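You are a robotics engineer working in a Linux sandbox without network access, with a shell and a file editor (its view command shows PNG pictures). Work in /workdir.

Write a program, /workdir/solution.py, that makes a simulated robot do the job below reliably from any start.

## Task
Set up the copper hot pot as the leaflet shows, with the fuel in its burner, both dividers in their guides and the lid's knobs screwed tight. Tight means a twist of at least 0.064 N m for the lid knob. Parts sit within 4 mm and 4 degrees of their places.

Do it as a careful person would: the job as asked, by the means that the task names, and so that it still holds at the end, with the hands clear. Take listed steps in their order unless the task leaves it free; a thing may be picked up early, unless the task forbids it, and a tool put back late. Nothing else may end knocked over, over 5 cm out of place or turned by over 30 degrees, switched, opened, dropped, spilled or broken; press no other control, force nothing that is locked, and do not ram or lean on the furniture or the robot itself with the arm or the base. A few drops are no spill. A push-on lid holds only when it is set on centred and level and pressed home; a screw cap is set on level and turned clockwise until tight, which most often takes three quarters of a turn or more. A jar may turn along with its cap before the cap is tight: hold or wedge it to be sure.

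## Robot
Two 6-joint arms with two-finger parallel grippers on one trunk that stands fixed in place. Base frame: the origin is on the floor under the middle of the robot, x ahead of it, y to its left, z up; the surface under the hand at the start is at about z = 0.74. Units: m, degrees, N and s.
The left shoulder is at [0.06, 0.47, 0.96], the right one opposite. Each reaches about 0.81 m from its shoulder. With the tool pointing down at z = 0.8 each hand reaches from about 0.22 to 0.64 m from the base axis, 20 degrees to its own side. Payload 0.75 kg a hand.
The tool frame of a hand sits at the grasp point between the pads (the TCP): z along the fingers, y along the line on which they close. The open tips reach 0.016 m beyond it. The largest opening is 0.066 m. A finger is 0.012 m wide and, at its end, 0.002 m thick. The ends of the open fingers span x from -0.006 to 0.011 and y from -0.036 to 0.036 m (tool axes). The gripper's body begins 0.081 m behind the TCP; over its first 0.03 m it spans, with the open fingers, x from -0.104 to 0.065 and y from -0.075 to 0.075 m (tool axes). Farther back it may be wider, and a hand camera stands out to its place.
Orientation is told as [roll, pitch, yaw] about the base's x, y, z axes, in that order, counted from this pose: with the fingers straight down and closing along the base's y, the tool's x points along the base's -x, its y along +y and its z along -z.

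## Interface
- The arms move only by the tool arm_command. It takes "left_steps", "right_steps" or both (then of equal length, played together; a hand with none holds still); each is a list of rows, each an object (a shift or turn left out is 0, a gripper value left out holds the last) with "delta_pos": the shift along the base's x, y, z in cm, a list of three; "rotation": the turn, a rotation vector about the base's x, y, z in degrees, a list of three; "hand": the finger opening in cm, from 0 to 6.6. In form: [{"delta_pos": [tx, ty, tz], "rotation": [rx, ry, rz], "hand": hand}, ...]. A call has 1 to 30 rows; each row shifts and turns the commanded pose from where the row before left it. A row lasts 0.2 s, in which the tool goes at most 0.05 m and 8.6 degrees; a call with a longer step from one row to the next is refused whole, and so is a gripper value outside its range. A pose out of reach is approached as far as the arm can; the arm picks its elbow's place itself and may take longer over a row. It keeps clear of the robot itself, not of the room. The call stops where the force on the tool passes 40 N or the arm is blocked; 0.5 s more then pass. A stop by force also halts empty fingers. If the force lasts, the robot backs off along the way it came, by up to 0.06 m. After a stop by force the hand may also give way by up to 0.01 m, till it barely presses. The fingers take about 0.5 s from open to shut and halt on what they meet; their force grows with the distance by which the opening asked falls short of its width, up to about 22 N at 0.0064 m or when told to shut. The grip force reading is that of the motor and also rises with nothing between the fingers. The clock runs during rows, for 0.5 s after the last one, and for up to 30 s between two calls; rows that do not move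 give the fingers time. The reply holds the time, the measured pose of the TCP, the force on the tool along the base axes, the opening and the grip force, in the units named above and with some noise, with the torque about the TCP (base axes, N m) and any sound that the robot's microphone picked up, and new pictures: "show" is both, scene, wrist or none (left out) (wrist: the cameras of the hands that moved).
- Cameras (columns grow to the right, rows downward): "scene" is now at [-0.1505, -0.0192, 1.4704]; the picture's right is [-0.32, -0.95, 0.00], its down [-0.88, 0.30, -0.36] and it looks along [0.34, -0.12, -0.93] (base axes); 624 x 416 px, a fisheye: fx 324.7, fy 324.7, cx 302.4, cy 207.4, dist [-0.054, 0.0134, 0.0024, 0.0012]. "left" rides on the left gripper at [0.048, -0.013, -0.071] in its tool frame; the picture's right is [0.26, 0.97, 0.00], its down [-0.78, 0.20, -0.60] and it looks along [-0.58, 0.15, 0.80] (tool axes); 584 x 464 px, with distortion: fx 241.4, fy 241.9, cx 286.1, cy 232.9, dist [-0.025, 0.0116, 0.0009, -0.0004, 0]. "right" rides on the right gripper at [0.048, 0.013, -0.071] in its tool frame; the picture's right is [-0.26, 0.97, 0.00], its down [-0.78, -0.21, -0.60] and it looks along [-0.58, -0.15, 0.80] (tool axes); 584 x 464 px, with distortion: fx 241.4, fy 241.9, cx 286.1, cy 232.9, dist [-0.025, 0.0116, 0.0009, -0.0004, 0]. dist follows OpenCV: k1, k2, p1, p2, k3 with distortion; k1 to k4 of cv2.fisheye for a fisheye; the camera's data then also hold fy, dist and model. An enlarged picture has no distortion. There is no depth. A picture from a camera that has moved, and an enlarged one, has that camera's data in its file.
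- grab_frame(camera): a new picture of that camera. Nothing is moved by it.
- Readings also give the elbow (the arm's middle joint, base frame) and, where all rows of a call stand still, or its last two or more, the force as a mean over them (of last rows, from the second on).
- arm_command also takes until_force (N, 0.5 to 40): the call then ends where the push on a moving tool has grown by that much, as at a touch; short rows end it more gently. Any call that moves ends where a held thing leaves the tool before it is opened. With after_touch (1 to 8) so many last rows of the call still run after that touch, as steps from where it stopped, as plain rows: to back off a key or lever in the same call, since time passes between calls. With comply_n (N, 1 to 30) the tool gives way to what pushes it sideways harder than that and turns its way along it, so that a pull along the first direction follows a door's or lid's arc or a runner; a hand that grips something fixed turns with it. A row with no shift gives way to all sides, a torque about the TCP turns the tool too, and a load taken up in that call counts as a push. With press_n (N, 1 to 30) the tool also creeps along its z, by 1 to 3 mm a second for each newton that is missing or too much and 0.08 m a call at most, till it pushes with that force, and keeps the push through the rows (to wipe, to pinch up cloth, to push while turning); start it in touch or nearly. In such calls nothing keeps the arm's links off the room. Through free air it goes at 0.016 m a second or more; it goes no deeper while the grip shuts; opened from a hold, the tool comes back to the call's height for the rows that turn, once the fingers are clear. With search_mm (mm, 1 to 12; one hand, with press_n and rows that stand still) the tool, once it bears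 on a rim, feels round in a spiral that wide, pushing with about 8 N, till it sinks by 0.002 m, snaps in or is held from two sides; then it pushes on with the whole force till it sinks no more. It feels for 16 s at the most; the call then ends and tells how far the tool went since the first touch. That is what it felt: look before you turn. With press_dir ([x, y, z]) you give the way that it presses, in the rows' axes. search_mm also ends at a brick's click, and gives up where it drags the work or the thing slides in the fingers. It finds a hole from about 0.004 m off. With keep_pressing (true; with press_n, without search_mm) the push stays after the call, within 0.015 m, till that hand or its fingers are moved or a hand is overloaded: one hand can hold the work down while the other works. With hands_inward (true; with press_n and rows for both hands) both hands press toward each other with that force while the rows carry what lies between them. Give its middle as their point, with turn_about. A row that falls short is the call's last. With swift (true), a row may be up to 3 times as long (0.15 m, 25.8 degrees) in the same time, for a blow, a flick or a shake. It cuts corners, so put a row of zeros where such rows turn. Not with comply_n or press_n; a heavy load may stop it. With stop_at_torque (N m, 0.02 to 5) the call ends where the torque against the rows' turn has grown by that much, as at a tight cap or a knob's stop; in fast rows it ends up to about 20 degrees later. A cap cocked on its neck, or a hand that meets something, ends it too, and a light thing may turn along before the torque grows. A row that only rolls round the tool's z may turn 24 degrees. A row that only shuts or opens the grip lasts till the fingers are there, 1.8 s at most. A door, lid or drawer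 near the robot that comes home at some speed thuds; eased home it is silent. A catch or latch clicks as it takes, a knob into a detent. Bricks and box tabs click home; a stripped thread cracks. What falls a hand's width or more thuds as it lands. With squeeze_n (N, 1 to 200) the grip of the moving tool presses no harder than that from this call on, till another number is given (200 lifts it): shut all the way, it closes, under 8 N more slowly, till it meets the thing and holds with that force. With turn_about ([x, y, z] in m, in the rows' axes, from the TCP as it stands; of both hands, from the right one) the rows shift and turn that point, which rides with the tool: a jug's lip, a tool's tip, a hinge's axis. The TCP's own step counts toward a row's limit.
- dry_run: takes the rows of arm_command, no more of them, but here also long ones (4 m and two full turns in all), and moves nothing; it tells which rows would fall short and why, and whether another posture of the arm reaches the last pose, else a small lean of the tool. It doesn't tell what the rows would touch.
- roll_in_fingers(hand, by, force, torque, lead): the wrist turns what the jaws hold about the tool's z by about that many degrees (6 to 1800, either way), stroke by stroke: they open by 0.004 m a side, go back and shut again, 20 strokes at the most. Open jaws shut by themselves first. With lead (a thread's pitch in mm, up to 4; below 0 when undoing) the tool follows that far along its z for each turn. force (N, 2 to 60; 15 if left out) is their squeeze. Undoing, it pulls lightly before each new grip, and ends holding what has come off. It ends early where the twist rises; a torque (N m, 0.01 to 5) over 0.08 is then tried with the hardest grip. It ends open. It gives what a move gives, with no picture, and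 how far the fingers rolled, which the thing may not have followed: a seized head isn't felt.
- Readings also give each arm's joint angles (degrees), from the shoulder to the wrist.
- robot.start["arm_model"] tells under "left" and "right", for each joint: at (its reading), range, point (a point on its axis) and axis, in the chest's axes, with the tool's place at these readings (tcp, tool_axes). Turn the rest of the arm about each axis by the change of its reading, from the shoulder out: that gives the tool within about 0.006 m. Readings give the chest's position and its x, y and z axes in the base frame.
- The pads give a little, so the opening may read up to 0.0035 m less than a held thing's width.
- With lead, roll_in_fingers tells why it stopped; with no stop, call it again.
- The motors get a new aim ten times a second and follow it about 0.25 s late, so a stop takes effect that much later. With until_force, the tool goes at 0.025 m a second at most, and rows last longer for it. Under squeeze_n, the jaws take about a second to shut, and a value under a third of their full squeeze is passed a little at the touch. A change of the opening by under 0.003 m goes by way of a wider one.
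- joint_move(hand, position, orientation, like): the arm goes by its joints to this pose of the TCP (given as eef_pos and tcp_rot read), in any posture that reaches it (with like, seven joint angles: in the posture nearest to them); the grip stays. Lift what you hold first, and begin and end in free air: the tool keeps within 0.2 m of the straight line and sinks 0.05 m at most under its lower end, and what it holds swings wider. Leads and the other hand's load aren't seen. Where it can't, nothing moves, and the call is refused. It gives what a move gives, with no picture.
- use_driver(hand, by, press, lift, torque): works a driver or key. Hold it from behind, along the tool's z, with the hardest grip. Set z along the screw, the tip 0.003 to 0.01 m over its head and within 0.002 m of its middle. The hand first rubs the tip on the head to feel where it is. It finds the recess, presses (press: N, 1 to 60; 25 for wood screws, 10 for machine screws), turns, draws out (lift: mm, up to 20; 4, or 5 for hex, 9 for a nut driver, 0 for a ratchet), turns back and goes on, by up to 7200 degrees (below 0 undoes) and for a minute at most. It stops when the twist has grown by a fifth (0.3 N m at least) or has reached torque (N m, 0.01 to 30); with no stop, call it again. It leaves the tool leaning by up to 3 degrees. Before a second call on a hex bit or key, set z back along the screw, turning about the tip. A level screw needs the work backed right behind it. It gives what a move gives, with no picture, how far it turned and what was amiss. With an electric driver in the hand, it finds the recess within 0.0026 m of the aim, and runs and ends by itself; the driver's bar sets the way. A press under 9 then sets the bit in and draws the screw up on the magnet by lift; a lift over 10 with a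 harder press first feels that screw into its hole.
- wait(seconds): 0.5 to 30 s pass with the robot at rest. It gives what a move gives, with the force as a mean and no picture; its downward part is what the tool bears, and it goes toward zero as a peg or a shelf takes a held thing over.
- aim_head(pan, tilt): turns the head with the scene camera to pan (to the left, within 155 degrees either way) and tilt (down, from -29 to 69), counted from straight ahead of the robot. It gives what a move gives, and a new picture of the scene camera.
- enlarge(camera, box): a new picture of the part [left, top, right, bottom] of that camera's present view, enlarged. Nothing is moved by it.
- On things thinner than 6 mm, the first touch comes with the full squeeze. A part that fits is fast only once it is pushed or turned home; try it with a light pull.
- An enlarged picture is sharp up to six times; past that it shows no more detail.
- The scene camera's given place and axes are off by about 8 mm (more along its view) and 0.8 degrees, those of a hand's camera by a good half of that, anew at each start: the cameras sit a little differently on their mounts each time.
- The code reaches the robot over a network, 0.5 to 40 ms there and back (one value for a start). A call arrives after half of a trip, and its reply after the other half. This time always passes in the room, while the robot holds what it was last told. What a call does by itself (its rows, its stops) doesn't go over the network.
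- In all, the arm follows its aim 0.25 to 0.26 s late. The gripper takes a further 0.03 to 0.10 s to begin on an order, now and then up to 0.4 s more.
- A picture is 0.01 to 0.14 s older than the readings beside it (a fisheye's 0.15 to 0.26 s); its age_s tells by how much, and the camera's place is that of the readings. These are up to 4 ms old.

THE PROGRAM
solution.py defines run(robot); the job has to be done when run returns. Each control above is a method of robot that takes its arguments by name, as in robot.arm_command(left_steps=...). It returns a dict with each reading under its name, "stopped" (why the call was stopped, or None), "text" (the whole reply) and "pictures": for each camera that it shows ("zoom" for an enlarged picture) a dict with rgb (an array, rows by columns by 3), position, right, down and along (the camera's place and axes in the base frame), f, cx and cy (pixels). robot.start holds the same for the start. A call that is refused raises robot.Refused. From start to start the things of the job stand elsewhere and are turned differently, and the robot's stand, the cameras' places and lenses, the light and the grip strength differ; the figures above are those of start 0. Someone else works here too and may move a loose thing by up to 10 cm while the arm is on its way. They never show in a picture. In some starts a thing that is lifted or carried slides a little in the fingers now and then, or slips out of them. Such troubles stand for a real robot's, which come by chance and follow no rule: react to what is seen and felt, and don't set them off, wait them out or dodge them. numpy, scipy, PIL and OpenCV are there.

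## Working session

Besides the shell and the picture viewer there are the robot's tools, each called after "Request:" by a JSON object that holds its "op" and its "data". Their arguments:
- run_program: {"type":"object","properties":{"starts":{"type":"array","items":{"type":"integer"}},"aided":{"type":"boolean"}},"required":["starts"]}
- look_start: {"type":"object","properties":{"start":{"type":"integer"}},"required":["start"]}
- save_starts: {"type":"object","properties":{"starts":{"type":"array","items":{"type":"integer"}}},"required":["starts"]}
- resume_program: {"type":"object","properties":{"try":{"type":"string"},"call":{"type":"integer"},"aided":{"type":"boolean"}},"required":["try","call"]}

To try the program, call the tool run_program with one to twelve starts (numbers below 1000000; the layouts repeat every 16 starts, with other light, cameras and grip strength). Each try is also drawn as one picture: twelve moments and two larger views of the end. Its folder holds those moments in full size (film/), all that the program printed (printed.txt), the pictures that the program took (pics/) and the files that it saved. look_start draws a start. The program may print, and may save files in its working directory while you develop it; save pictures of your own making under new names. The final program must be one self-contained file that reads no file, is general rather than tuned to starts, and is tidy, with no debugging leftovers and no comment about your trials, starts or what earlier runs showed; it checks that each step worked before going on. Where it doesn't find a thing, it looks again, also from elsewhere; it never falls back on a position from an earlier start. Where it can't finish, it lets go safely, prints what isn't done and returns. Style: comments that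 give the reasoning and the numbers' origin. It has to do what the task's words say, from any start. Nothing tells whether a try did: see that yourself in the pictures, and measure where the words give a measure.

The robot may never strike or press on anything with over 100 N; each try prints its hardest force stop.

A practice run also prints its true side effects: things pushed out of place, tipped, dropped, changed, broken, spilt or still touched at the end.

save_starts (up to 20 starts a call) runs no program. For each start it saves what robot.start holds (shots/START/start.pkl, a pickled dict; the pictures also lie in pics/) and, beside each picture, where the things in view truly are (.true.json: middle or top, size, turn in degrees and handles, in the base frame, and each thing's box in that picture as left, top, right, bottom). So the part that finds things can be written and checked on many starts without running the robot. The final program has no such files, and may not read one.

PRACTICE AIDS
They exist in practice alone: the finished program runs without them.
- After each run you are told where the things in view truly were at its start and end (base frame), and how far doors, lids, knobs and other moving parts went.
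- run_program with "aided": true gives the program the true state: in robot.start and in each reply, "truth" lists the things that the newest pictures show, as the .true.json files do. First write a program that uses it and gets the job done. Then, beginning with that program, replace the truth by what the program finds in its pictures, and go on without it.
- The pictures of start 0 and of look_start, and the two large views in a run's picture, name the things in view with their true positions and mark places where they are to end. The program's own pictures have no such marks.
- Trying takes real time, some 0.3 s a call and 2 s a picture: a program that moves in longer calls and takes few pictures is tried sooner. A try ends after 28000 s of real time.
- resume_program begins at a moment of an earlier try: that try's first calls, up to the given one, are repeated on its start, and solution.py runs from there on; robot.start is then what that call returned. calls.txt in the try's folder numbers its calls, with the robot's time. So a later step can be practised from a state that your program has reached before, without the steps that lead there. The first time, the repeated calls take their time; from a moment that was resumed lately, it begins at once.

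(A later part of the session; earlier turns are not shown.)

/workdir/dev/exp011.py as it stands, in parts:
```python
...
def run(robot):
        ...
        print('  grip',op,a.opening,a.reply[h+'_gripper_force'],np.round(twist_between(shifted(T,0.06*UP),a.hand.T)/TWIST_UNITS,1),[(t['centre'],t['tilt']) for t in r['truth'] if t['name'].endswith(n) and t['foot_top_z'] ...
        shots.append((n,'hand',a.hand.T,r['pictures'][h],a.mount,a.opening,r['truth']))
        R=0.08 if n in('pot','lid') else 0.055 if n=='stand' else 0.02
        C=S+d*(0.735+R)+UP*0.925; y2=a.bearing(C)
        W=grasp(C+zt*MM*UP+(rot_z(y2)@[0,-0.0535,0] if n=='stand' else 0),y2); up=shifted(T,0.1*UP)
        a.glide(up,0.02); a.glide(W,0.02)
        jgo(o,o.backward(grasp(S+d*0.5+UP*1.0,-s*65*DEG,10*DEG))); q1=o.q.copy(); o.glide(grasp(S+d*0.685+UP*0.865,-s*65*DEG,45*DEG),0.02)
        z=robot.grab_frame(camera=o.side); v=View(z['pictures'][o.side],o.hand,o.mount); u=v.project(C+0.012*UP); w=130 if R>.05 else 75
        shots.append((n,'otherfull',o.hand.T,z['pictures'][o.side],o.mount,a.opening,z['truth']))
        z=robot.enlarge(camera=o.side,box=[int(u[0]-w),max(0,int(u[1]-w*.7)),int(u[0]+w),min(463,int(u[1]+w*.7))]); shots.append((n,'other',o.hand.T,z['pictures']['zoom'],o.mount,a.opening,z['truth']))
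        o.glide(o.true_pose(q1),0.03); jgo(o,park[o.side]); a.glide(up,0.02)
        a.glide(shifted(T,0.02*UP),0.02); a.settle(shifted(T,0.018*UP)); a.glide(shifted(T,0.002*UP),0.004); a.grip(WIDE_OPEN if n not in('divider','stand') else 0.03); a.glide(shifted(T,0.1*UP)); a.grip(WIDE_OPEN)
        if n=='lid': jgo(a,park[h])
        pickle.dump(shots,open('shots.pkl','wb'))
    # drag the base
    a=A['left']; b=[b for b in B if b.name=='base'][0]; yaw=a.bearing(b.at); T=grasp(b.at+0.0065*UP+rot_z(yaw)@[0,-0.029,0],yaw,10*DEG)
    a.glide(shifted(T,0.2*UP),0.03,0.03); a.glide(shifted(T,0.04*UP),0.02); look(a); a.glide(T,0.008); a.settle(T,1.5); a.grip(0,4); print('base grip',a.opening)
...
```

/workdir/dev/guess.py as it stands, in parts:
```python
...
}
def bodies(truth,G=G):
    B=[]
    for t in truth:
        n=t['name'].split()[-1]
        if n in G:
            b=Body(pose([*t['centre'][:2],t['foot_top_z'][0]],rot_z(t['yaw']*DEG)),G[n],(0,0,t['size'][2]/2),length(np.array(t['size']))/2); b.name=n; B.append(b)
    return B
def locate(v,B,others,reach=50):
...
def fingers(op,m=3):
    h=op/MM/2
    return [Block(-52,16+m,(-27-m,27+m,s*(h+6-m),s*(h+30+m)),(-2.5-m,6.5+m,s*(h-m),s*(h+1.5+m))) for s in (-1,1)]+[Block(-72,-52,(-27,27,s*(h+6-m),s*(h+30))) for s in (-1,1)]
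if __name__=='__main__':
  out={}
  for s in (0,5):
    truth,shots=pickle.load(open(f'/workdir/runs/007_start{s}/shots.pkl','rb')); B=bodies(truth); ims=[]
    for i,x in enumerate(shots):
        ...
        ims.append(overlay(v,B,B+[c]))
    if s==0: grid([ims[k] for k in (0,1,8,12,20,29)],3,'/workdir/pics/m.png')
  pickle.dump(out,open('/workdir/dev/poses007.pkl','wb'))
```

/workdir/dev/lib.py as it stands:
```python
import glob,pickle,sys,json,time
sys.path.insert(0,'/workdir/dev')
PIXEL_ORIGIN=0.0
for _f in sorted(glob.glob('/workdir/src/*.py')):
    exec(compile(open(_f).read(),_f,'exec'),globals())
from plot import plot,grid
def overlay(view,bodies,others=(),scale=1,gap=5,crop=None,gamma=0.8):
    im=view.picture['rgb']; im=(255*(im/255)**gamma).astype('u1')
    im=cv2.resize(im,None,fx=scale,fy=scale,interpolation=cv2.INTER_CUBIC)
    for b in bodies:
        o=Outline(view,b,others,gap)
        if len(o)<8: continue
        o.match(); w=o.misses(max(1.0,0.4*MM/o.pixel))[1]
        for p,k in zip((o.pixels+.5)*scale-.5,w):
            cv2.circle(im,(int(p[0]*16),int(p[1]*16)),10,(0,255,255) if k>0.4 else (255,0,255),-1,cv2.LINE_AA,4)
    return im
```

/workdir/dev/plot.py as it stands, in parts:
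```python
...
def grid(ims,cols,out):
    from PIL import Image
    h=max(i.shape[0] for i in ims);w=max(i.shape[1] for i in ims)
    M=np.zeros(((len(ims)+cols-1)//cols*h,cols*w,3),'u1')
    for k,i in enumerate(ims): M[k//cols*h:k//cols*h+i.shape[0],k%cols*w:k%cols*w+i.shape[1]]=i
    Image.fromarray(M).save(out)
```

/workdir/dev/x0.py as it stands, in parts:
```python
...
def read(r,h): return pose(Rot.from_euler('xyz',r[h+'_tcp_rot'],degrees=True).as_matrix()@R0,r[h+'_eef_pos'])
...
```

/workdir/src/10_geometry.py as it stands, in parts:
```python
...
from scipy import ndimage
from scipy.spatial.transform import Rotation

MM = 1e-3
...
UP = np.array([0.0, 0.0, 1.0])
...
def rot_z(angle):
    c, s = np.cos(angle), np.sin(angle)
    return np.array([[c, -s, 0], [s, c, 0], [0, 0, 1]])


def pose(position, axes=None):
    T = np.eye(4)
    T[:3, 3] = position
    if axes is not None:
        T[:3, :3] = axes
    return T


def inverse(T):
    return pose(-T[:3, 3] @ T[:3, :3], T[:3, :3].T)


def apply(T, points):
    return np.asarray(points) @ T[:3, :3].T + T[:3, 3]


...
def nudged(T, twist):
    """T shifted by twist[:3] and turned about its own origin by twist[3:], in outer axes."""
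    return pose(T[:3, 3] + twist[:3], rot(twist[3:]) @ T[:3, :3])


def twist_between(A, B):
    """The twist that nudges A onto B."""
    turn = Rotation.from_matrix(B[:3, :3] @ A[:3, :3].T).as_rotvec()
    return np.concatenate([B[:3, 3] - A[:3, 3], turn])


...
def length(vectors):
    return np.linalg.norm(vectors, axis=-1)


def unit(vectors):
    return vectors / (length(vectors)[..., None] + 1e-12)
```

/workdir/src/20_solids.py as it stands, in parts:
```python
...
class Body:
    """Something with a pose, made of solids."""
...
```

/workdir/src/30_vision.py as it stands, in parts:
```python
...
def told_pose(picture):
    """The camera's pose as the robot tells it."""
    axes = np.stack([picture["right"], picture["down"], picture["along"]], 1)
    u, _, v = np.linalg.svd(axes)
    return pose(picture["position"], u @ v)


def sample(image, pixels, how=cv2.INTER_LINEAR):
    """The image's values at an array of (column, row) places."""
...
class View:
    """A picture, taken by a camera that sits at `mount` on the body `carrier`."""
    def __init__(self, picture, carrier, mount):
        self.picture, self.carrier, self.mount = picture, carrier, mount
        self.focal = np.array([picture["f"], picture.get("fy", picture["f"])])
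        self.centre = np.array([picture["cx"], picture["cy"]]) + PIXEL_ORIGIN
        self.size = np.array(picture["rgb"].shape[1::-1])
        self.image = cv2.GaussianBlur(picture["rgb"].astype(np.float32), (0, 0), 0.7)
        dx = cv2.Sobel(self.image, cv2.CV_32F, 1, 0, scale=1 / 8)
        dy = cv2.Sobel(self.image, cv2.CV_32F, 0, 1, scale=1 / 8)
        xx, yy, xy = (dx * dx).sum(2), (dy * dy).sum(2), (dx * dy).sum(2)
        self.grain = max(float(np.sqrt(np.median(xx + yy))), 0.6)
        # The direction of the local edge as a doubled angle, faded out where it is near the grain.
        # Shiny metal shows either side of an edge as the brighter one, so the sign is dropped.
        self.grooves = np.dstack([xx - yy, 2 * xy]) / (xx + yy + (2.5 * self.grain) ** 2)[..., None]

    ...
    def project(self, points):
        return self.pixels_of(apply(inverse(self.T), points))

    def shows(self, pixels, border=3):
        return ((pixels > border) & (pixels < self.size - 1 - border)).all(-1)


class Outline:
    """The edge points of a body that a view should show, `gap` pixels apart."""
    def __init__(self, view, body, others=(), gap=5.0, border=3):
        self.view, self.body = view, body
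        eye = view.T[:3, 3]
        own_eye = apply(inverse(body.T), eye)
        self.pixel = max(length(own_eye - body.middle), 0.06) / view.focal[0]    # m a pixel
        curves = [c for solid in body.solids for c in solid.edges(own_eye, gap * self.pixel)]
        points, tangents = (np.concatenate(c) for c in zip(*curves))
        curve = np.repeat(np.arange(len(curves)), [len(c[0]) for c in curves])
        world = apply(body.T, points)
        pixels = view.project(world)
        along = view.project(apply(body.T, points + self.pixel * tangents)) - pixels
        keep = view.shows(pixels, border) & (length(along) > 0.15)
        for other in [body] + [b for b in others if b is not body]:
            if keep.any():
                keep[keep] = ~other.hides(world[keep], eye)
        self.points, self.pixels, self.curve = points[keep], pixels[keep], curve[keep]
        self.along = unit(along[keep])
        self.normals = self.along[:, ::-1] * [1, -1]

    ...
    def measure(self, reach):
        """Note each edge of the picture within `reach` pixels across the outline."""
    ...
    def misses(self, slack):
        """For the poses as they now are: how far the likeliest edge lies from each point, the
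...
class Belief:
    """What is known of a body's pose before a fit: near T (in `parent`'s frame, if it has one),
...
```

View /workdir/pics/m2.png

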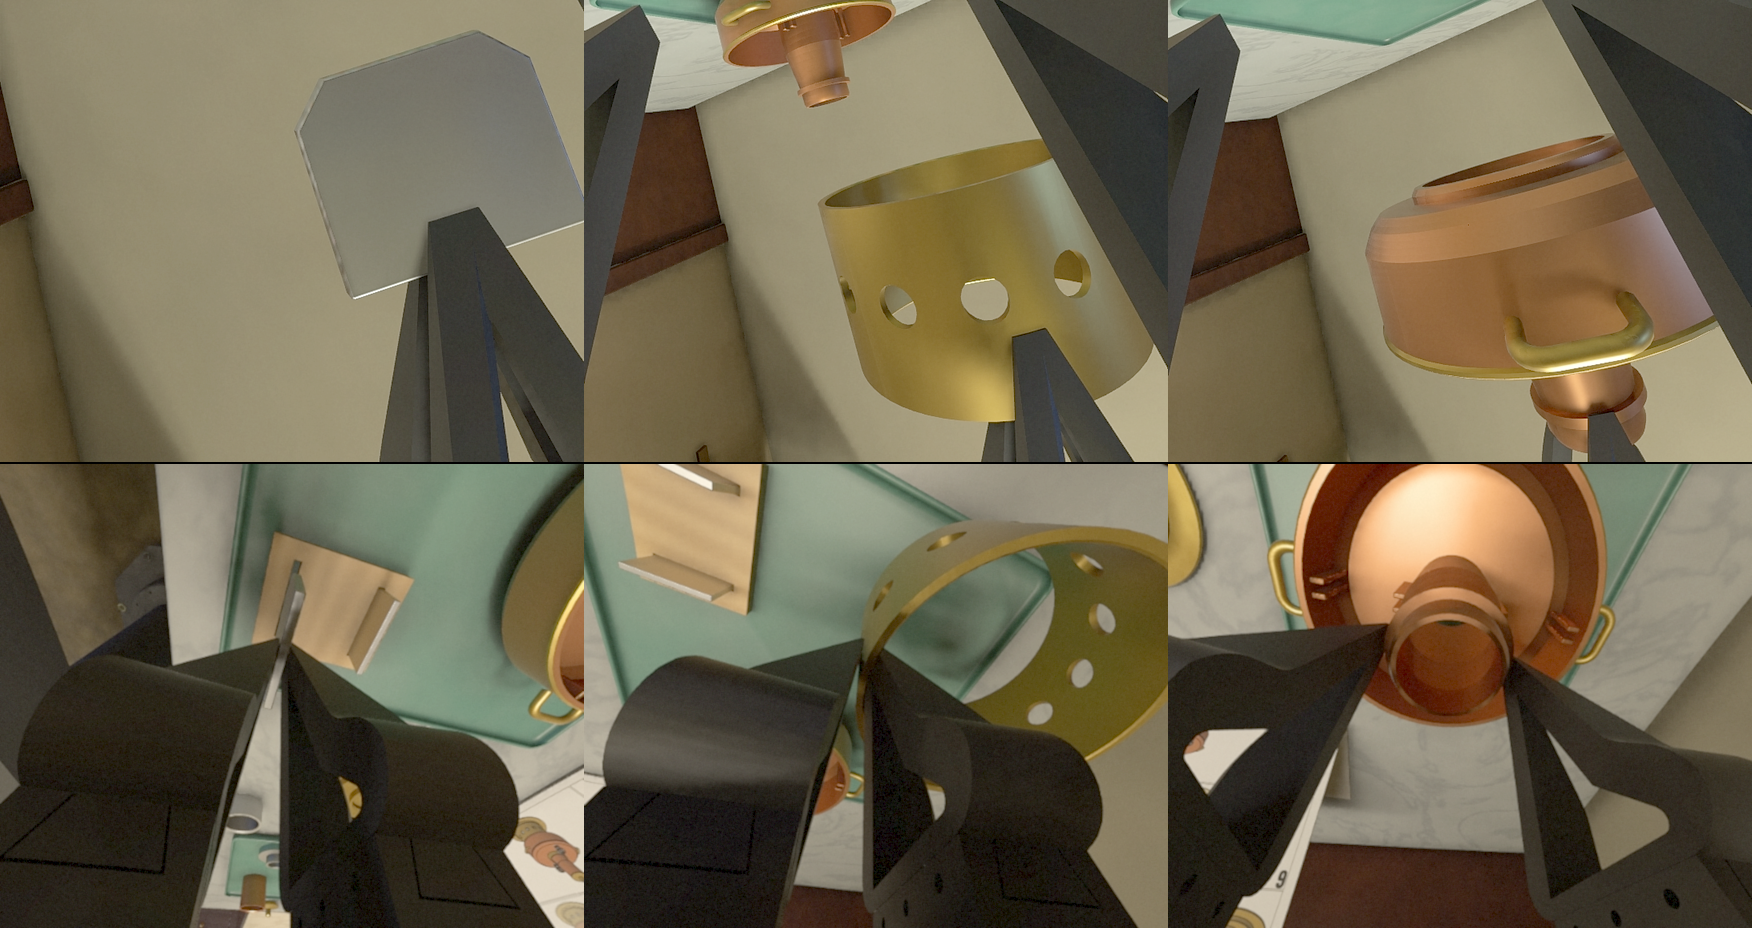

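```bash
cd /workdir && cat > solution.py <<'E'
import numpy as np
def run(robot):
    print(robot.start['left_eef_pos'],robot.start['left_tcp_rot'])
    r=robot.arm_command(left_steps=[{"delta_pos":[0,0,0.3],"hand":0}]+[{}]*4,show='wrist'); print(r['left_opening'],r['left_eef_pos'])
    r=robot.arm_command(left_steps=[{"delta_pos":[-0.7,0.2,0.03]}]*12,show='wrist'); print(r['left_opening'],r['left_eef_pos'],r['left_contact_force'])
    r=robot.arm_command(left_steps=[{"delta_pos":[0,0,1]}]*6,show='wrist'); print(r['left_opening'],r['left_eef_pos'],r['left_contact_force'],[t for t in r['truth'] if 'base' in t['name']])
    r=robot.arm_command(left_steps=[{"delta_pos":[0,0,-1]}]*6)
    r=robot.arm_command(left_steps=[{"hand":3}]*2+[{"delta_pos":[0,0,2]}]*6)
E
```

```text
(no output)
```

Request:
{"op": "resume_program", "data": {"try": "013_start5", "call": 100, "aided": true}}

```text
start 5: the program ran to its end; ended at 189 s after 5 calls; force stops 1, the hardest at 40 N; side effects: none; picture: runs/014_start5/film.png
truly, at the start (base frame, m): hot pot base middle [0.48, 0.106, 0.747], turned -77.0 degrees; burner cup middle [0.318, 0.044, 0.754], turned -22.0 degrees; fuel tablet middle [0.526, -0.1, 0.755], turned 140.0 degrees; flame ring middle [0.386, -0.089, 0.756], turned 88.0 degrees; pot stand middle [0.353, 0.487, 0.778], turned 136.0 degrees; copper pot middle [0.527, 0.391, 0.804], turned -94.0 degrees; broth divider middle [0.321, 0.326, 0.765], turned -94.0 degrees; broth divider middle [0.377, 0.322, 0.765], turned -94.0 degrees; copper lid middle [0.544, -0.245, 0.76], turned -90.0 degrees; chimney pipe middle [0.366, -0.232, 0.77], turned -90.0 degrees; chimney cap middle [0.425, -0.426, 0.754], turned -57.0 degrees; lid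 knob middle [0.588, -0.133, 0.758], turned -163.0 degrees; lid knob middle [0.431, -0.201, 0.758], turned -63.0 degrees; burner tray middle [0.476, -0.19, 0.746], turned -90.0 degrees; pot tray middle [0.455, 0.397, 0.748], turned -94.0 degrees
truly, at the end (base frame, m): hot pot base middle [0.418, 0.122, 0.747], turned -120.0 degrees; burner cup middle [0.318, 0.044, 0.754], turned -22.0 degrees; fuel tablet middle [0.526, -0.1, 0.755], turned 140.0 degrees; flame ring middle [0.386, -0.089, 0.756], turned 88.0 degrees; pot stand middle [0.353, 0.489, 0.778], turned 133.0 degrees; copper pot middle [0.527, 0.391, 0.804], turned -92.0 degrees; broth divider middle [0.322, 0.326, 0.765], turned -94.0 degrees; broth divider middle [0.377, 0.322, 0.765], turned -94.0 degrees; copper lid middle [0.544, -0.245, 0.76], turned -90.0 degrees; chimney pipe middle [0.366, -0.232, 0.77], turned -90.0 degrees; chimney cap middle [0.425, -0.426, 0.754], turned -57.0 degrees; lid knob middle [0.431, -0.201, 0.758], turned -63.0 degrees; pot tray middle [0.455, 0.397, 0.748], turned -94.0 degrees; burner tray middle [0.476, -0.19, 0.746], turned -90.0 degrees; hot pot leaflet middle [0.779, 0.052, 0.873], turned -96.0 degrees
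[0.4902, 0.0873, 0.7633] [-4.3, -6.0, -39.5]
0.0083 [0.4884, 0.0859, 0.7635]
0.0034 [0.4098, 0.1165, 0.7632] [17.6, -10.9, -5.1]
0.0042 [0.3995, 0.1209, 0.8016] [1.2, -0.8, -19.3] [{'name': 'hot pot base', 'centre': [0.412, 0.132, 0.774], 'size': [0.16, 0.16, 0.014], 'yaw': -117.0, 'tilt': 21, 'foot_top_z': [0.727, 0.821]}]
```

```bash
cd /workdir
cat > dev/backproj.py <<'E'
from guess import *
PO=pickle.load(open('/workdir/dev/poses007.pkl','rb'))
def views(s):
    truth,shots=pickle.load(open(f'/workdir/runs/007_start{s}/shots.pkl','rb')); V={}
    for i,x in enumerate(shots):
        if (s,i) not in PO: continue
        T,M,m=PO[s,i]; c=Body(T,fingers(0.066) if x['h']!='scene' else [],(0,0,-0.03),0.2)
        V[i]=[View(p,c,M@inverse(told_pose(x['pics'][0]))@told_pose(p)) for p in x['pics']]
    return truth,V
def plane(v,T,u,w,ur,wr,off,res,step=5):
    U,W=np.meshgrid(np.arange(*ur,res),np.arange(wr[1],wr[0],-res))
    P=(U[...,None]*u+W[...,None]*w+off)*MM
    im=sample(v.picture['rgb'],v.project(apply(T,P)),cv2.INTER_CUBIC); im=np.ascontiguousarray((255*(im/255)**.6).astype('u1'))
    for a in np.arange(np.ceil(ur[0]/step)*step,ur[1],step):
        for b in np.arange(np.ceil(wr[0]/step)*step,wr[1],step): cv2.circle(im,(round((a-ur[0])/res),round((wr[1]-b)/res)),1,(0,255,255),-1)
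        if a%(2*step)==0: cv2.putText(im,'%d'%a,(round((a-ur[0])/res)-8,10),0,.35,(255,255,255))
    for b in np.arange(np.ceil(wr[0]/step/2)*step*2,wr[1],2*step): cv2.putText(im,'%d'%b,(0,round((wr[1]-b)/res)+3),0,.35,(255,255,255))
    return im
def Tof(truth,n): t=[t for t in truth if t['name'].endswith(n)][0]; return pose([*t['centre'][:2],t['foot_top_z'][0]],rot_z(t['yaw']*DEG))
X,Y,Z=np.eye(3)
if __name__=='__main__':
    truth,V=views(0); ims=[]; T=Tof(truth,'copper pot')
    for i in (7,8,9,10): ims.append(plane(V[i][1],T,X,Y,(-108,108),(-28,28),42*Z,.25))
    T=Tof(truth,'copper lid')
    for i in (34,35): ims.append(plane(V[i][1],T,Y,X,(-108,108),(-28,28),15*Z,.25))
    grid(ims,2,'/workdir/pics/m.png'); print({k:round(v[2],2) for k,v in PO.items() if v[2]<.45})
E
cd dev && python3 backproj.py
```

```text
{(5, 43): 0.35}
```

View /workdir/pics/m.png

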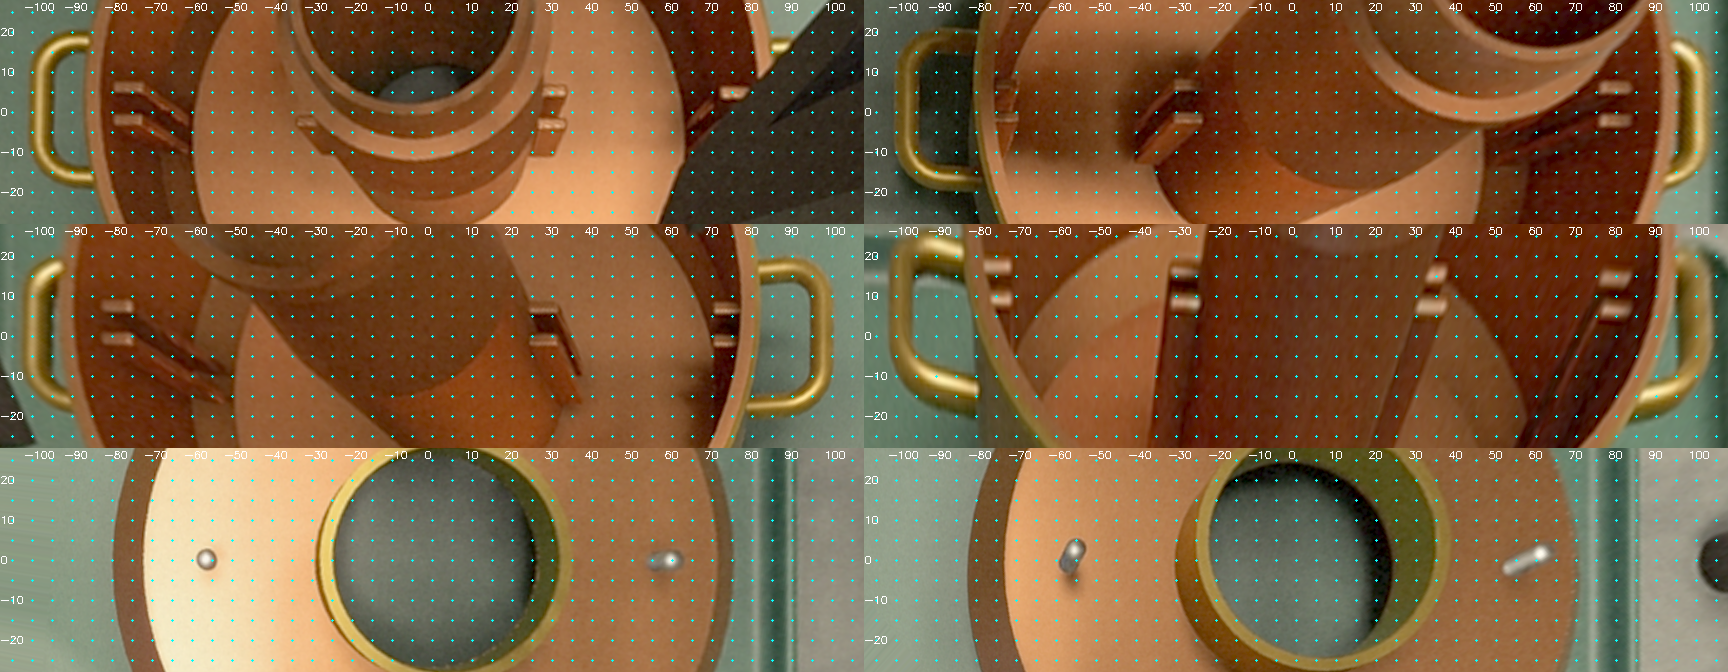

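```bash
cd /workdir && cat > src/20_solids.py <<'E'


# ---------------------------------------------------------------- solids
# Each solid tells its edges as seen from an eye, which sight lines it cuts, and how far
# points are from it. Sizes are given in mm and kept in m.

GRAZE = 0.4 * MM    # a sight line that leaves a solid within this distance only starts on it


def line_points(a, b, spacing):
    count = int(min(max(length(b - a) / spacing, 2), 40))
    share = (np.arange(count)[:, None] + 0.5) / count
    return a + share * (b - a), np.tile(unit(b - a), (count, 1))


class Lathe:
    """A solid of revolution about an upright axis through (0, y).

    profile: the corners (r, z) round its section. A corner marked "o" shows as a crisp
    circle; at one marked "|" begins a side whose outline shows.
    """

    def __init__(self, *profile, y=0.0):
        self.profile = np.array([corner[:2] for corner in profile], float) * MM
        self.rings = [i for i, corner in enumerate(profile) if "o" in "".join(corner[2:])]
        self.walls = [i for i, corner in enumerate(profile) if "|" in "".join(corner[2:])]
        self.axis = np.array([0, y * MM, 0])

    def circle(self, r, z, count, first=0.0):
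        a = first + np.arange(count) * 2 * np.pi / count
        c, s = np.cos(a), np.sin(a)
        return np.stack([r * c, r * s, z + 0 * a], 1) + self.axis, np.stack([-s, c, 0 * a], 1)

    def edges(self, eye, spacing):
        eye = eye - self.axis
        bearing, reach = np.arctan2(eye[1], eye[0]), np.hypot(eye[0], eye[1])
        for r, z in self.profile[self.rings]:
            yield self.circle(r, z, int(min(max(2 * np.pi * r / spacing, 12), 200)), bearing)
        for i in self.walls:
            (r0, z0), (r1, z1) = self.profile[i], self.profile[i + 1]
            cosine = (r0 + (r1 - r0) * (eye[2] - z0) / (z1 - z0)) / (reach + 1e-9)
            for side in (-1, 1) if abs(cosine) < 0.95 else ():
                out = rot_z(bearing + side * np.arccos(cosine))[:, 0]
                yield line_points(self.axis + r0 * out + z0 * UP, self.axis + r1 * out + z1 * UP, spacing)

    def hides(self, points, eye):
        span = length(eye - points)[:, None]
        way, points = (eye - points) / span, points - self.axis
        r0, z0 = self.profile.T
        r1, z1 = np.roll(self.profile, -1, 0).T
        z1 = np.where(np.abs(z1 - z0) < 1e-6, z0 + 1e-6, z1)    # a flat side as a very blunt cone
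        slope = (r1 - r0) / (z1 - z0)
        radius, growth = r0 + slope * (points[:, 2:] - z0), slope * way[:, 2:]
        a = (way[:, :2] ** 2).sum(1)[:, None] - growth ** 2
        b = (way[:, :2] * points[:, :2]).sum(1)[:, None] - radius * growth
        c = (points[:, :2] ** 2).sum(1)[:, None] - radius ** 2
        hidden = np.zeros(len(points), bool)
        with np.errstate(invalid="ignore", divide="ignore"):
            root = np.sqrt(b * b - a * c)
            for t in ((-b - root) / a, (-b + root) / a):
                share = (points[:, 2:] + t * way[:, 2:] - z0) / (z1 - z0)
                hidden |= ((t > GRAZE) & (t < span) & (share >= 0) & (share <= 1)).any(1)
        return hidden

    def distance(self, points):
        r, z = length((points - self.axis)[:, :2])[:, None], points[:, 2:]
        r0, z0 = self.profile.T
        dr, dz = (np.roll(self.profile, -1, 0) - self.profile).T
        share = np.clip(((r - r0) * dr + (z - z0) * dz) / (dr * dr + dz * dz), 0, 1)
        gaps = np.hypot(r - r0 - share * dr, z - z0 - share * dz)[:, 2 * r0 + dr > 0]
        crossed = ((z0 > z) != (z0 + dz > z)) & (r < r0 + dr * (z - z0) / (dz + 1e-12))
        return gaps.min(1) * (1 - 2 * (crossed.sum(1) % 2))

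    def skin(self, spacing):
        corners = np.vstack([self.profile, self.profile[:1]])
        section = np.vstack([np.linspace(a, b, int(length(b - a) / spacing) + 1, endpoint=False)
                             for a, b in zip(corners, corners[1:])])
        return np.vstack([self.circle(r, z, int(2 * np.pi * r / spacing) + 1)[0] for r, z in section])


class Prism:
    """A convex solid between two polygons with as many corners each. `shows` names the edges
    to look for in pictures: those of the "first" or "second" polygon, or of the "sides"."""

    def __init__(self, first, second, shows=""):
        self.first, self.second = a, b = np.array(first) * MM, np.array(second) * MM
        lines = {"first": zip(a, np.roll(a, 1, 0)), "second": zip(b, np.roll(b, 1, 0)), "sides": zip(a, b)}
        self.lines = [line for name in shows.split() for line in lines[name]]
        planes = np.unique(ConvexHull(np.vstack([a, b])).equations.round(9), axis=0)
        self.normals, self.levels = planes[:, :3], -planes[:, 3]

    def edges(self, eye, spacing):
        for a, b in self.lines:
            if length(b - a) > spacing:
                yield line_points(a, b, spacing)

    def hides(self, points, eye):
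        span = length(eye - points)
        rate = (eye - points) @ self.normals.T / span[:, None] + 1e-12
        crossing = (self.levels - points @ self.normals.T) / rate
        enter = np.where(rate < 0, crossing, 0).max(1).clip(0)
        leave = np.minimum(np.where(rate > 0, crossing, 9).min(1), span)
        return leave - enter > GRAZE

    def distance(self, points):
        """Exact before a face, somewhat too small before an edge."""
        return (points @ self.normals.T - self.levels).max(1)

    def skin(self, spacing):
        layers = np.linspace(self.first, self.second, int(length(self.second - self.first).max() / spacing) + 2)
        return np.vstack([np.linspace(a, b, int(length(b - a) / spacing) + 1, endpoint=False)
                          for layer in layers for a, b in zip(layer, np.roll(layer, 1, 0))])


def block(z0, z1, lower, upper=None, shows=""):
    """A prism with a rectangle (x0, x1, y0, y1) at each of two heights."""
    return Prism(*([(x0, y0, z), (x1, y0, z), (x1, y1, z), (x0, y1, z)]
                   for z, (x0, x1, y0, y1) in ((z0, lower), (z1, upper or lower))), shows)


class Rod:
    """A thin round bar; with no radius, a plain line."""

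    def __init__(self, a, b, radius=0.0):
        self.a, self.b, self.radius = np.array(a) * MM, np.array(b) * MM, radius * MM

    def edges(self, eye, spacing):
        aside = self.radius * unit(np.cross(self.b - self.a, eye - self.a)) if self.radius else 0
        for side in (-1, 1) if self.radius else (0,):
            yield line_points(self.a + side * aside, self.b + side * aside, spacing)

    def hides(self, points, eye):
        return np.zeros(len(points), bool)

    def distance(self, points):
        way = self.b - self.a
        share = np.clip((points - self.a) @ way / (way @ way), 0, 1)
        return length(points - self.a - share[:, None] * way) - self.radius

    def skin(self, spacing):
        return np.linspace(self.a, self.b, int(length(self.b - self.a) / spacing) + 2)


class Body:
    """Something with a pose, made of solids."""

    def __init__(self, T, solids=(), middle=(0, 0, 0), span=0.0):
        self.T, self.solids = T, solids
        self.middle, self.span = np.array(middle, float), span    # a ball that holds it all

    @property
    def at(self):
        return self.T[:3, 3]

    @property
    def centre(self):
        return apply(self.T, self.middle)

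    def hides(self, points, eye):
        hidden = np.zeros(len(points), bool)
        ahead = self.centre - eye
        near = ahead @ ahead - (unit(points - eye) @ ahead) ** 2 < self.span ** 2
        if near.any():
            back = inverse(self.T)
            points, eye = apply(back, points[near]), apply(back, eye)
            hidden[near] = np.any([solid.hides(points, eye) for solid in self.solids], 0)
        return hidden

    def distance(self, points, limit):
        """How far each point is from the body, but `limit` at the most."""
        gaps = np.full(len(points), limit)
        near = length(points - self.centre) < self.span + limit
        if near.any():
            points = apply(inverse(self.T), points[near])
            gaps[near] = np.min([solid.distance(points) for solid in self.solids], 0).clip(max=limit)
        return gaps
E
sed -i 's/^from scipy.spatial.transform/from scipy.spatial import ConvexHull\nfrom scipy.spatial.transform/' src/10_geometry.py
sed -i 's/Block(/block(/g' src/40_arm.py
sed -i 's/        self.points, self.pixels, self.curve = /        self.keep = keep\n        self.points, self.pixels, self.curve = /' src/30_vision.py
cat > dev/shapes.py <<'E'
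from lib import *
class Par:
    def __init__(s): s.v={}; s.sd={}; s.owner={}; s.v0={}
    def __call__(s,k,v,sd=1.0):
        k=s.cur+'.'+k
        if k not in s.v: s.v[k]=s.v0[k]=float(v); s.sd[k]=sd; s.owner[k]=s.cur
        return s.v[k]
P=Par()
def make(n):
    P.cur=n; p=P
    if n=='base':
        f=p('f',4); h=p('h',14,.2); g=p('g',13); o=p('o',60); i=p('i',56); O=p('O',31); I=p('I',27); R=p('R',80,.1)
        return [Lathe((0,0),(R,0),(R,f,'o'),(o,f,'o'),(o,h,'o'),(p('c',58),h,'o'),(i,p('cz',11),'o'),(i,f,'o'),(O,f,'o'),(O,g,'o'),(p('C',29),g,'o'),(I,p('Cz',10),'o'),(I,f,'o'),(0,f))]
    if n=='cup':
        R=p('R',26,.1); h=p('h',28,.2); i=p('i',22.5); f=p('f',3)
        return [Lathe((0,0),(p('b',24.5),0,'o'),(R,p('bz',1.5),'o|'),(R,h,'o'),(p('c',23.3),h,'o'),(i,p('cz',27)),(i,f,'o'),(0,f))]
    if n=='tablet':
        R=p('R',20,.1); c=p('c',1.5)
        return [Lathe((0,0),(R-c,0),(R,c,'o|'),(R,p('z',18.5),'o'),(R-c,20),(0,20))]
    if n=='ring':
        R=p('R',30,.1); z=p('z',9.5); o=p('o',16.5); i=p('i',13); h=p('h',22,.3); s=p('s',27)
        return [Lathe((p('c',28.5),0,'o'),(R,0,'o|'),(R,z,'o'),(o,z,'o|'),(o,h,'o'),(i,h,'o'),(i,p('u',6),'o'),(s,p('u',6)),(s,p('sz',1.5),'o'))]
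    if n=='stand':
        R=p('R',55,.1); i=p('i',52); h=p('h',66,.3)
        return [Lathe((i,0,'o'),(R,0,'o|'),(R,h,'o'),(p('c',52),h,'o'),(i,h-1))]
    if n=='pot':
        R=p('R',80,.1); h=p('h',55.5); i=p('i',77); f=p('f',10,3); c=p('c',25); g=p('g',48,3); s=p('s',2.7,.5); S=p('S',5.1,.5); hz=p('hz',44,3); hy=p('hy',17); hx=p('hx',99); t=p('t',119,.3)
        L=[Lathe((46,0),(p('a',49),0,'o'),(p('A',51),p('Az',2.5),'o'),(p('A',51),p('u',6),'o'),(p('b',70,3),p('u',6),'o'),(p('B',78,3),p('Bz',14,3),'o'),(R,p('Rz',22,3),'o|'),(R,h,'o'),(i,h,'o'),(i,p('iz',22,3)),(p('j',75,3),p('jz',16,3),'o'),(p('k',69,3),f,'o'),(c,f,'o|'),(c,p('cz',70,5),'|'),(p('d',21.5),p('dz',103,2)),(p('e',24.5),p('ez',104.5,2)),(p('e',24.5),p('Ez',107,2),'o'),(p('m',21),p('Ez',107),'|'),(p('m',21),p('mz',116.5)),(p('n',19.5),t),(p('q',18.3),t,'o'),(22,70),(22,7),(46,7))]
        for sx in (-1,1):
            L+=[Rod((sx*hx,-10,hz),(sx*hx,10,hz),p('hr',3,.3))]
            for sy in (-1,1):
                L+=[Rod((sx*80,sy*hy,hz),(sx*93,sy*hy,hz),p('hr',3)),block(10,g,(sx*25,sx*p('g1',31.5),sy*s,sy*S),shows='second'),block(16,g,(sx*p('g2',70),sx*76.5,sy*s,sy*S),shows='second')]
        return L
    if n=='lid':
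        o=p('o',30); i=p('i',26.7); h=p('h',30,.3); R=p('R',82,.1); y=p('y',56); r=p('r',2.5,.3); t=p('t',21,3); a=p('a',76); u=p('u',5)
        return [Lathe((71,0),(p('A',74),0,'o'),(a,p('az',2),'o'),(a,u),(R,u),(R,p('Rz',6.5,2),'o'),(p('b',73),p('bz',12,2),'o'),(o,p('oz',19,3),'o|'),(o,h,'o'),(i,h,'o'),(i,p('iz',15,3),'o'),(71,8))]+[Lathe((0,13),(r,14.5,'|'),(r,t,'o'),(0,t),y=s*y) for s in (-1,1)]
    if n=='pipe':
        R=p('R',25,.1); i=p('i',21.8); h=p('h',50,.3)
        return [Lathe((p('b',23.5),0,'o'),(R,0,'o|'),(R,h,'o'),(p('c',22.7),h,'o'),(i,p('cz',49)),(i,p('bz',1.5),'o'))]
    if n=='cap':
        R=p('R',26,.1); a=p('a',21); u=p('u',7); r=p('r',7)
        return [Lathe((0,0),(p('b',19),0,'o'),(a,p('az',2),'|'),(a,u),(R,u),(R,p('z',9.5),'o'),(r,p('rz',14,2),'o|'),(r,p('tz',26),'o'),(p('t',5),28),(0,28))]
    if n=='knob':
        a=p('a',8.7); R=p('R',12.3,.3)
        return [Lathe((3,0),(a,0,'o|'),(a,p('az',11)),(R,p('Rz',15),'o|'),(R,p('tz',24),'o'),(p('t',10),26.6),(0,26.6),(0,9),(3,9))]
    if n=='divider':
        w=p('w',24.5,.3); t=p('t',2,.2); h=p('h',40,.3)
        return [Prism(*([(-16.5,y,0),(16.5,y,0),(w,y,8),(w,y,h),(-w,y,h),(-w,y,8)] for y in (-t,t)),'first second')]
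NAMES='base cup tablet ring stand pot lid pipe cap knob divider'.split()
G={n:make(n) for n in NAMES}
E
python3 - <<'E'
s=open('/workdir/dev/guess.py').read()
a=s.index('def bodies'); s='from shapes import *\n'+s[a:s.index("if __name__")].replace('Block(','block(')
open('/workdir/dev/guess.py','w').write(s)
E
cat > dev/ba.py <<'E'
from backproj import *
import lib
sets=[]
for s in (0,5):
    truth,V=views(s); B=bodies(truth)
    for b in B: b.bel=Belief(b,np.array([.3,.3,.15]),np.array([.1,.1,.4]))
    for i,vs in V.items():
        if (s,i)==(5,43): continue
        c=vs[0].carrier; c.bel=Belief(c,10,3)
        sets.append((vs if i else vs[1:],B,c))
for f in ('011','013'):
    for n,k,T,pic,M,op,tr in pickle.load(open(f'/workdir/runs/{f}_start5/shots.pkl','rb')):
        if k=='otherfull': full=pic; B=[b for b in bodies(tr) if b.name==n and b.at[2]>.85]
        if k=='other':
            c=Body(T,fingers(.066),(0,0,-.03),.2); vs=[View(pic,c,M),View(full,c,M)]
            locate(vs[0],B,B+[c],80); c.bel=Belief(c,10,3); B[0].bel=Belief(B[0],.01,.01); sets.append((vs,B,c))
keys=list(P.v); free=list(dict.fromkeys([c for _,_,c in sets]+[b for _,B,_ in sets for b in B])); cell={b:np.arange(6)+len(keys)+2+6*i for i,b in enumerate(free)}; N=len(keys)+2+6*len(free)
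org=np.zeros(2)
for it,sl in enumerate((3,3,2,2,1.5,1.5,1,1,1,.8)):
    pert={}
    for k in keys: P.v[k]+=1e-4; pert[k]=make(P.owner[k]); P.v[k]-=1e-4
    H=np.zeros((N,N)); g=np.zeros(N); stat={}
    for vs,B,c in sets:
        for v in vs:
            for b in B:
                if length(b.at-c.at)>.33 and v.focal[0]<1000: continue
                o=Outline(v,b,B+[c])
                if len(o)<12: continue
                slack=sl*max(1,.25*MM/o.pixel); o.measure(3*slack); miss,w,slope,W=o.misses(slack)
                eye=apply(inverse(b.T),v.T[:3,3]); ks=[i for i,k in enumerate(keys) if P.owner[k]==b.name]; cols=[]
                for i in ks:
                    q=np.concatenate([e[0] for so in pert[keys[i]] for e in so.edges(eye,5*o.pixel)])
                    cols.append((((q[o.keep]-o.points)@b.T[:3,:3].T)*slope).sum(1)/1e-4 if len(q)==len(o.keep) else 0*miss)
                oz=np.zeros((len(miss),2)); oz[:,int('dist' not in v.picture or v.picture['dist'] is None)]=o.normals.sum(1)
                R=np.hstack([np.array(cols).T,oz,slope,np.cross(W-b.at,slope),-slope,-np.cross(W-c.at,slope)]); idx=np.r_[ks,len(keys),len(keys)+1,cell[b],cell[c]]
                ww=w/(.5**2+(.2*MM/o.pixel)**2)*.3; H[np.ix_(idx,idx)]+=R.T@(R*ww[:,None]); g[idx]+=R.T@(ww*miss)
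                for ci,(r,z) in enumerate(b.solids[0].profile[b.solids[0].rings] if b.name!='divider' else []):
                    m=o.curve==ci; stat.setdefault((b.name,ci),[r,z,0,0,0,0]); j=2+2*(v.focal[0]>1500); stat[b.name,ci][j]+=w[m].sum(); stat[b.name,ci][j+1]+=m.sum()
    for i,k in enumerate(keys): H[i,i]+=P.sd[k]**-2; g[i]+=(P.v0[k]-P.v[k])*P.sd[k]**-2
    for j in (0,1): H[len(keys)+j,len(keys)+j]+=1
    for b in free: w=b.bel.spread**-2.; H[cell[b],cell[b]]+=w; g[cell[b]]+=w*twist_between(b.T,b.bel.T)
    st=np.linalg.solve(H,g)
    for i,k in enumerate(keys): P.v[k]+=st[i]
    for b in free: b.T=nudged(b.T,st[cell[b]])
    d=st[len(keys):len(keys)+2]; org+=d
    for vs,_,_ in sets:
        for v in vs: v.centre=v.centre+d[int('dist' not in v.picture or v.picture['dist'] is None)]
    for n in NAMES: G[n][:]=make(n)
    print(it,np.abs(st[:len(keys)]).max().round(2),org.round(2),flush=True)
for n in NAMES:
    print(n,' '.join('%s=%.1f'%(k.split('.')[1],P.v[k]) for k in keys if P.owner[k]==n))
    print('    ',' '.join('(%.0f,%.0f)%.2f/%.2f'%(s[0]/MM,s[1]/MM,s[2]/max(s[3],1),s[4]/max(s[5],1)) for k,s in stat.items() if k[0]==n))
pickle.dump(P.v,open('shape_params.pkl','wb')); pickle.dump([c.T for _,_,c in sets],open('ba_cams.pkl','wb'))
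grid([overlay(vs[0],B,B+[c]) for vs,B,c in sets[-9:]],3,'/workdir/pics/m.png')
E
cd dev && time python3 ba.py
```

```text
0 4.92 [-0.31 -0.26]
1 3.2 [-0.48 -0.45]
2 2.26 [-0.55 -0.55]
3 2.28 [-0.55 -0.54]
4 1.76 [-0.53 -0.52]
5 1.77 [-0.51 -0.5 ]
6 0.31 [-0.5  -0.49]
7 0.24 [-0.49 -0.49]
8 0.2 [-0.48 -0.48]
9 0.11 [-0.48 -0.48]
base f=6.3 h=12.8 g=12.8 o=59.2 i=56.0 O=30.3 I=27.0 R=79.9 c=58.7 cz=11.1 C=29.8 Cz=11.2
     (80,6)0.77/0.51 (59,6)0.43/0.42 (59,13)0.54/0.41 (59,13)0.52/0.45 (56,11)0.51/0.37 (56,6)0.88/0.64 (30,6)0.57/0.45 (30,13)0.51/0.41 (30,13)0.53/0.47 (27,11)0.46/0.31 (27,6)0.83/0.62
cup R=26.0 h=28.2 i=22.6 f=4.9 b=25.3 bz=1.7 c=23.3 cz=27.0
     (25,0)0.27/0.35 (26,2)0.31/0.29 (26,28)0.77/0.79 (23,28)0.77/0.74 (23,5)0.69/0.74
tablet R=20.0 c=1.5 z=18.6
     (20,1)0.57/0.44 (20,19)0.85/0.86
ring R=30.0 z=10.2 o=16.5 i=13.1 h=22.1 s=29.9 c=29.9 u=7.1 sz=-0.0
     (30,0)0.59/0.28 (30,0)0.55/0.24 (30,10)0.93/0.85 (16,10)0.91/0.84 (16,22)0.58/0.43 (13,22)0.86/0.87 (13,7)0.61/0.80 (30,-0)0.59/0.28
stand R=55.0 i=52.1 h=65.7 c=52.2
     (52,0)0.59/0.71 (55,0)0.61/0.68 (55,66)0.76/0.86 (52,66)0.66/0.79
pot R=80.6 h=57.5 i=77.2 f=10.5 c=25.9 g=49.6 s=2.6 S=2.7 hz=45.5 hy=16.9 hx=98.4 t=118.9 a=48.9 A=51.2 Az=3.4 u=7.3 b=69.6 B=74.8 Bz=12.3 Rz=21.3 iz=22.0 j=77.3 jz=19.3 k=70.9 cz=68.9 d=20.8 dz=102.6 e=24.5 ez=104.5 Ez=106.7 m=21.0 mz=116.5 n=19.5 q=17.8 hr=1.5 g1=31.5 g2=70.0
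     (49,0)0.84/0.00 (51,3)0.65/0.00 (51,7)0.56/0.00 (70,7)0.64/0.00 (75,12)0.57/0.67 (81,21)0.57/0.58 (81,57)0.68/0.67 (77,57)0.63/0.33 (77,19)0.41/0.54 (71,11)0.75/0.63 (26,11)0.59/0.56 (25,107)0.46/0.62 (18,119)0.78/0.72
lid o=29.9 i=27.0 h=29.8 R=81.9 y=56.2 r=1.6 t=24.7 a=76.0 u=5.0 A=74.0 az=2.0 Rz=8.2 b=73.0 bz=16.2 oz=16.0 iz=14.8
     (74,0)0.00/0.00 (76,2)0.00/0.00 (82,8)0.86/0.87 (73,16)0.78/0.58 (30,16)0.80/0.91 (30,30)0.68/0.78 (27,30)0.87/0.85 (27,15)0.66/0.88
pipe R=24.9 i=21.7 h=50.1 b=24.9 c=22.5 cz=49.0 bz=0.9
     (25,0)0.67/0.72 (25,0)0.66/0.71 (25,50)0.83/0.85 (23,50)0.74/0.71 (22,1)0.41/0.41
cap R=26.0 a=21.2 u=7.0 r=7.0 b=19.0 az=2.0 z=9.4 rz=13.3 tz=26.0 t=5.0
     (19,0)0.71/0.00 (26,9)0.88/0.91 (7,13)0.83/0.93 (7,26)0.50/0.55
knob a=8.9 R=12.2 az=11.0 Rz=14.1 tz=24.0 t=10.0
     (9,0)0.73/0.80 (12,14)0.44/0.43 (12,24)0.64/0.75
divider w=24.4 t=1.6 h=39.4
     
real	1m40.574s
user	1m55.239s
sys	0m1.970s
```

```bash
cd /workdir && sed -i 's/^PIXEL_ORIGIN=0.0//' dev/lib.py && sed -i 's/ + PIXEL_ORIGIN/ - 0.5    # told from the pixels'"'"' corners/' src/30_vision.py && cd dev && python3 - <<'E'
from backproj import *
P.v.update(pickle.load(open('shape_params.pkl','rb')))
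for n in NAMES: G[n][:]=make(n)
truth,V=views(0); B=bodies(truth); C=pickle.load(open('ba_cams.pkl','rb'))
for k,i in enumerate(V): V[i][0].carrier.T=C[k]
def crop(i,n,pt,w,sc):
    v=V[i][1]; b=[b for b in B if b.name==n][0]; u=v.project(apply(b.T,np.array(pt)*MM)); im=overlay(v,[b],B,sc,7,.65)
    x0=int(np.clip(u[0]-w,0,v.size[0]-2*w)*sc); y0=int(np.clip(u[1]-w*.75,0,v.size[1]-1.5*w)*sc); return im[y0:y0+int(1.5*w*sc),x0:x0+int(2*w*sc)]
grid([crop(2,'base',(0,0,10),130,3),crop(10,'pot',(-20,0,65),130,3),crop(35,'lid',(0,-45,15),65,6),crop(9,'pot',(50,0,45),78,5)],2,'/workdir/pics/m2.png')
E
```

```text
(no output)
```

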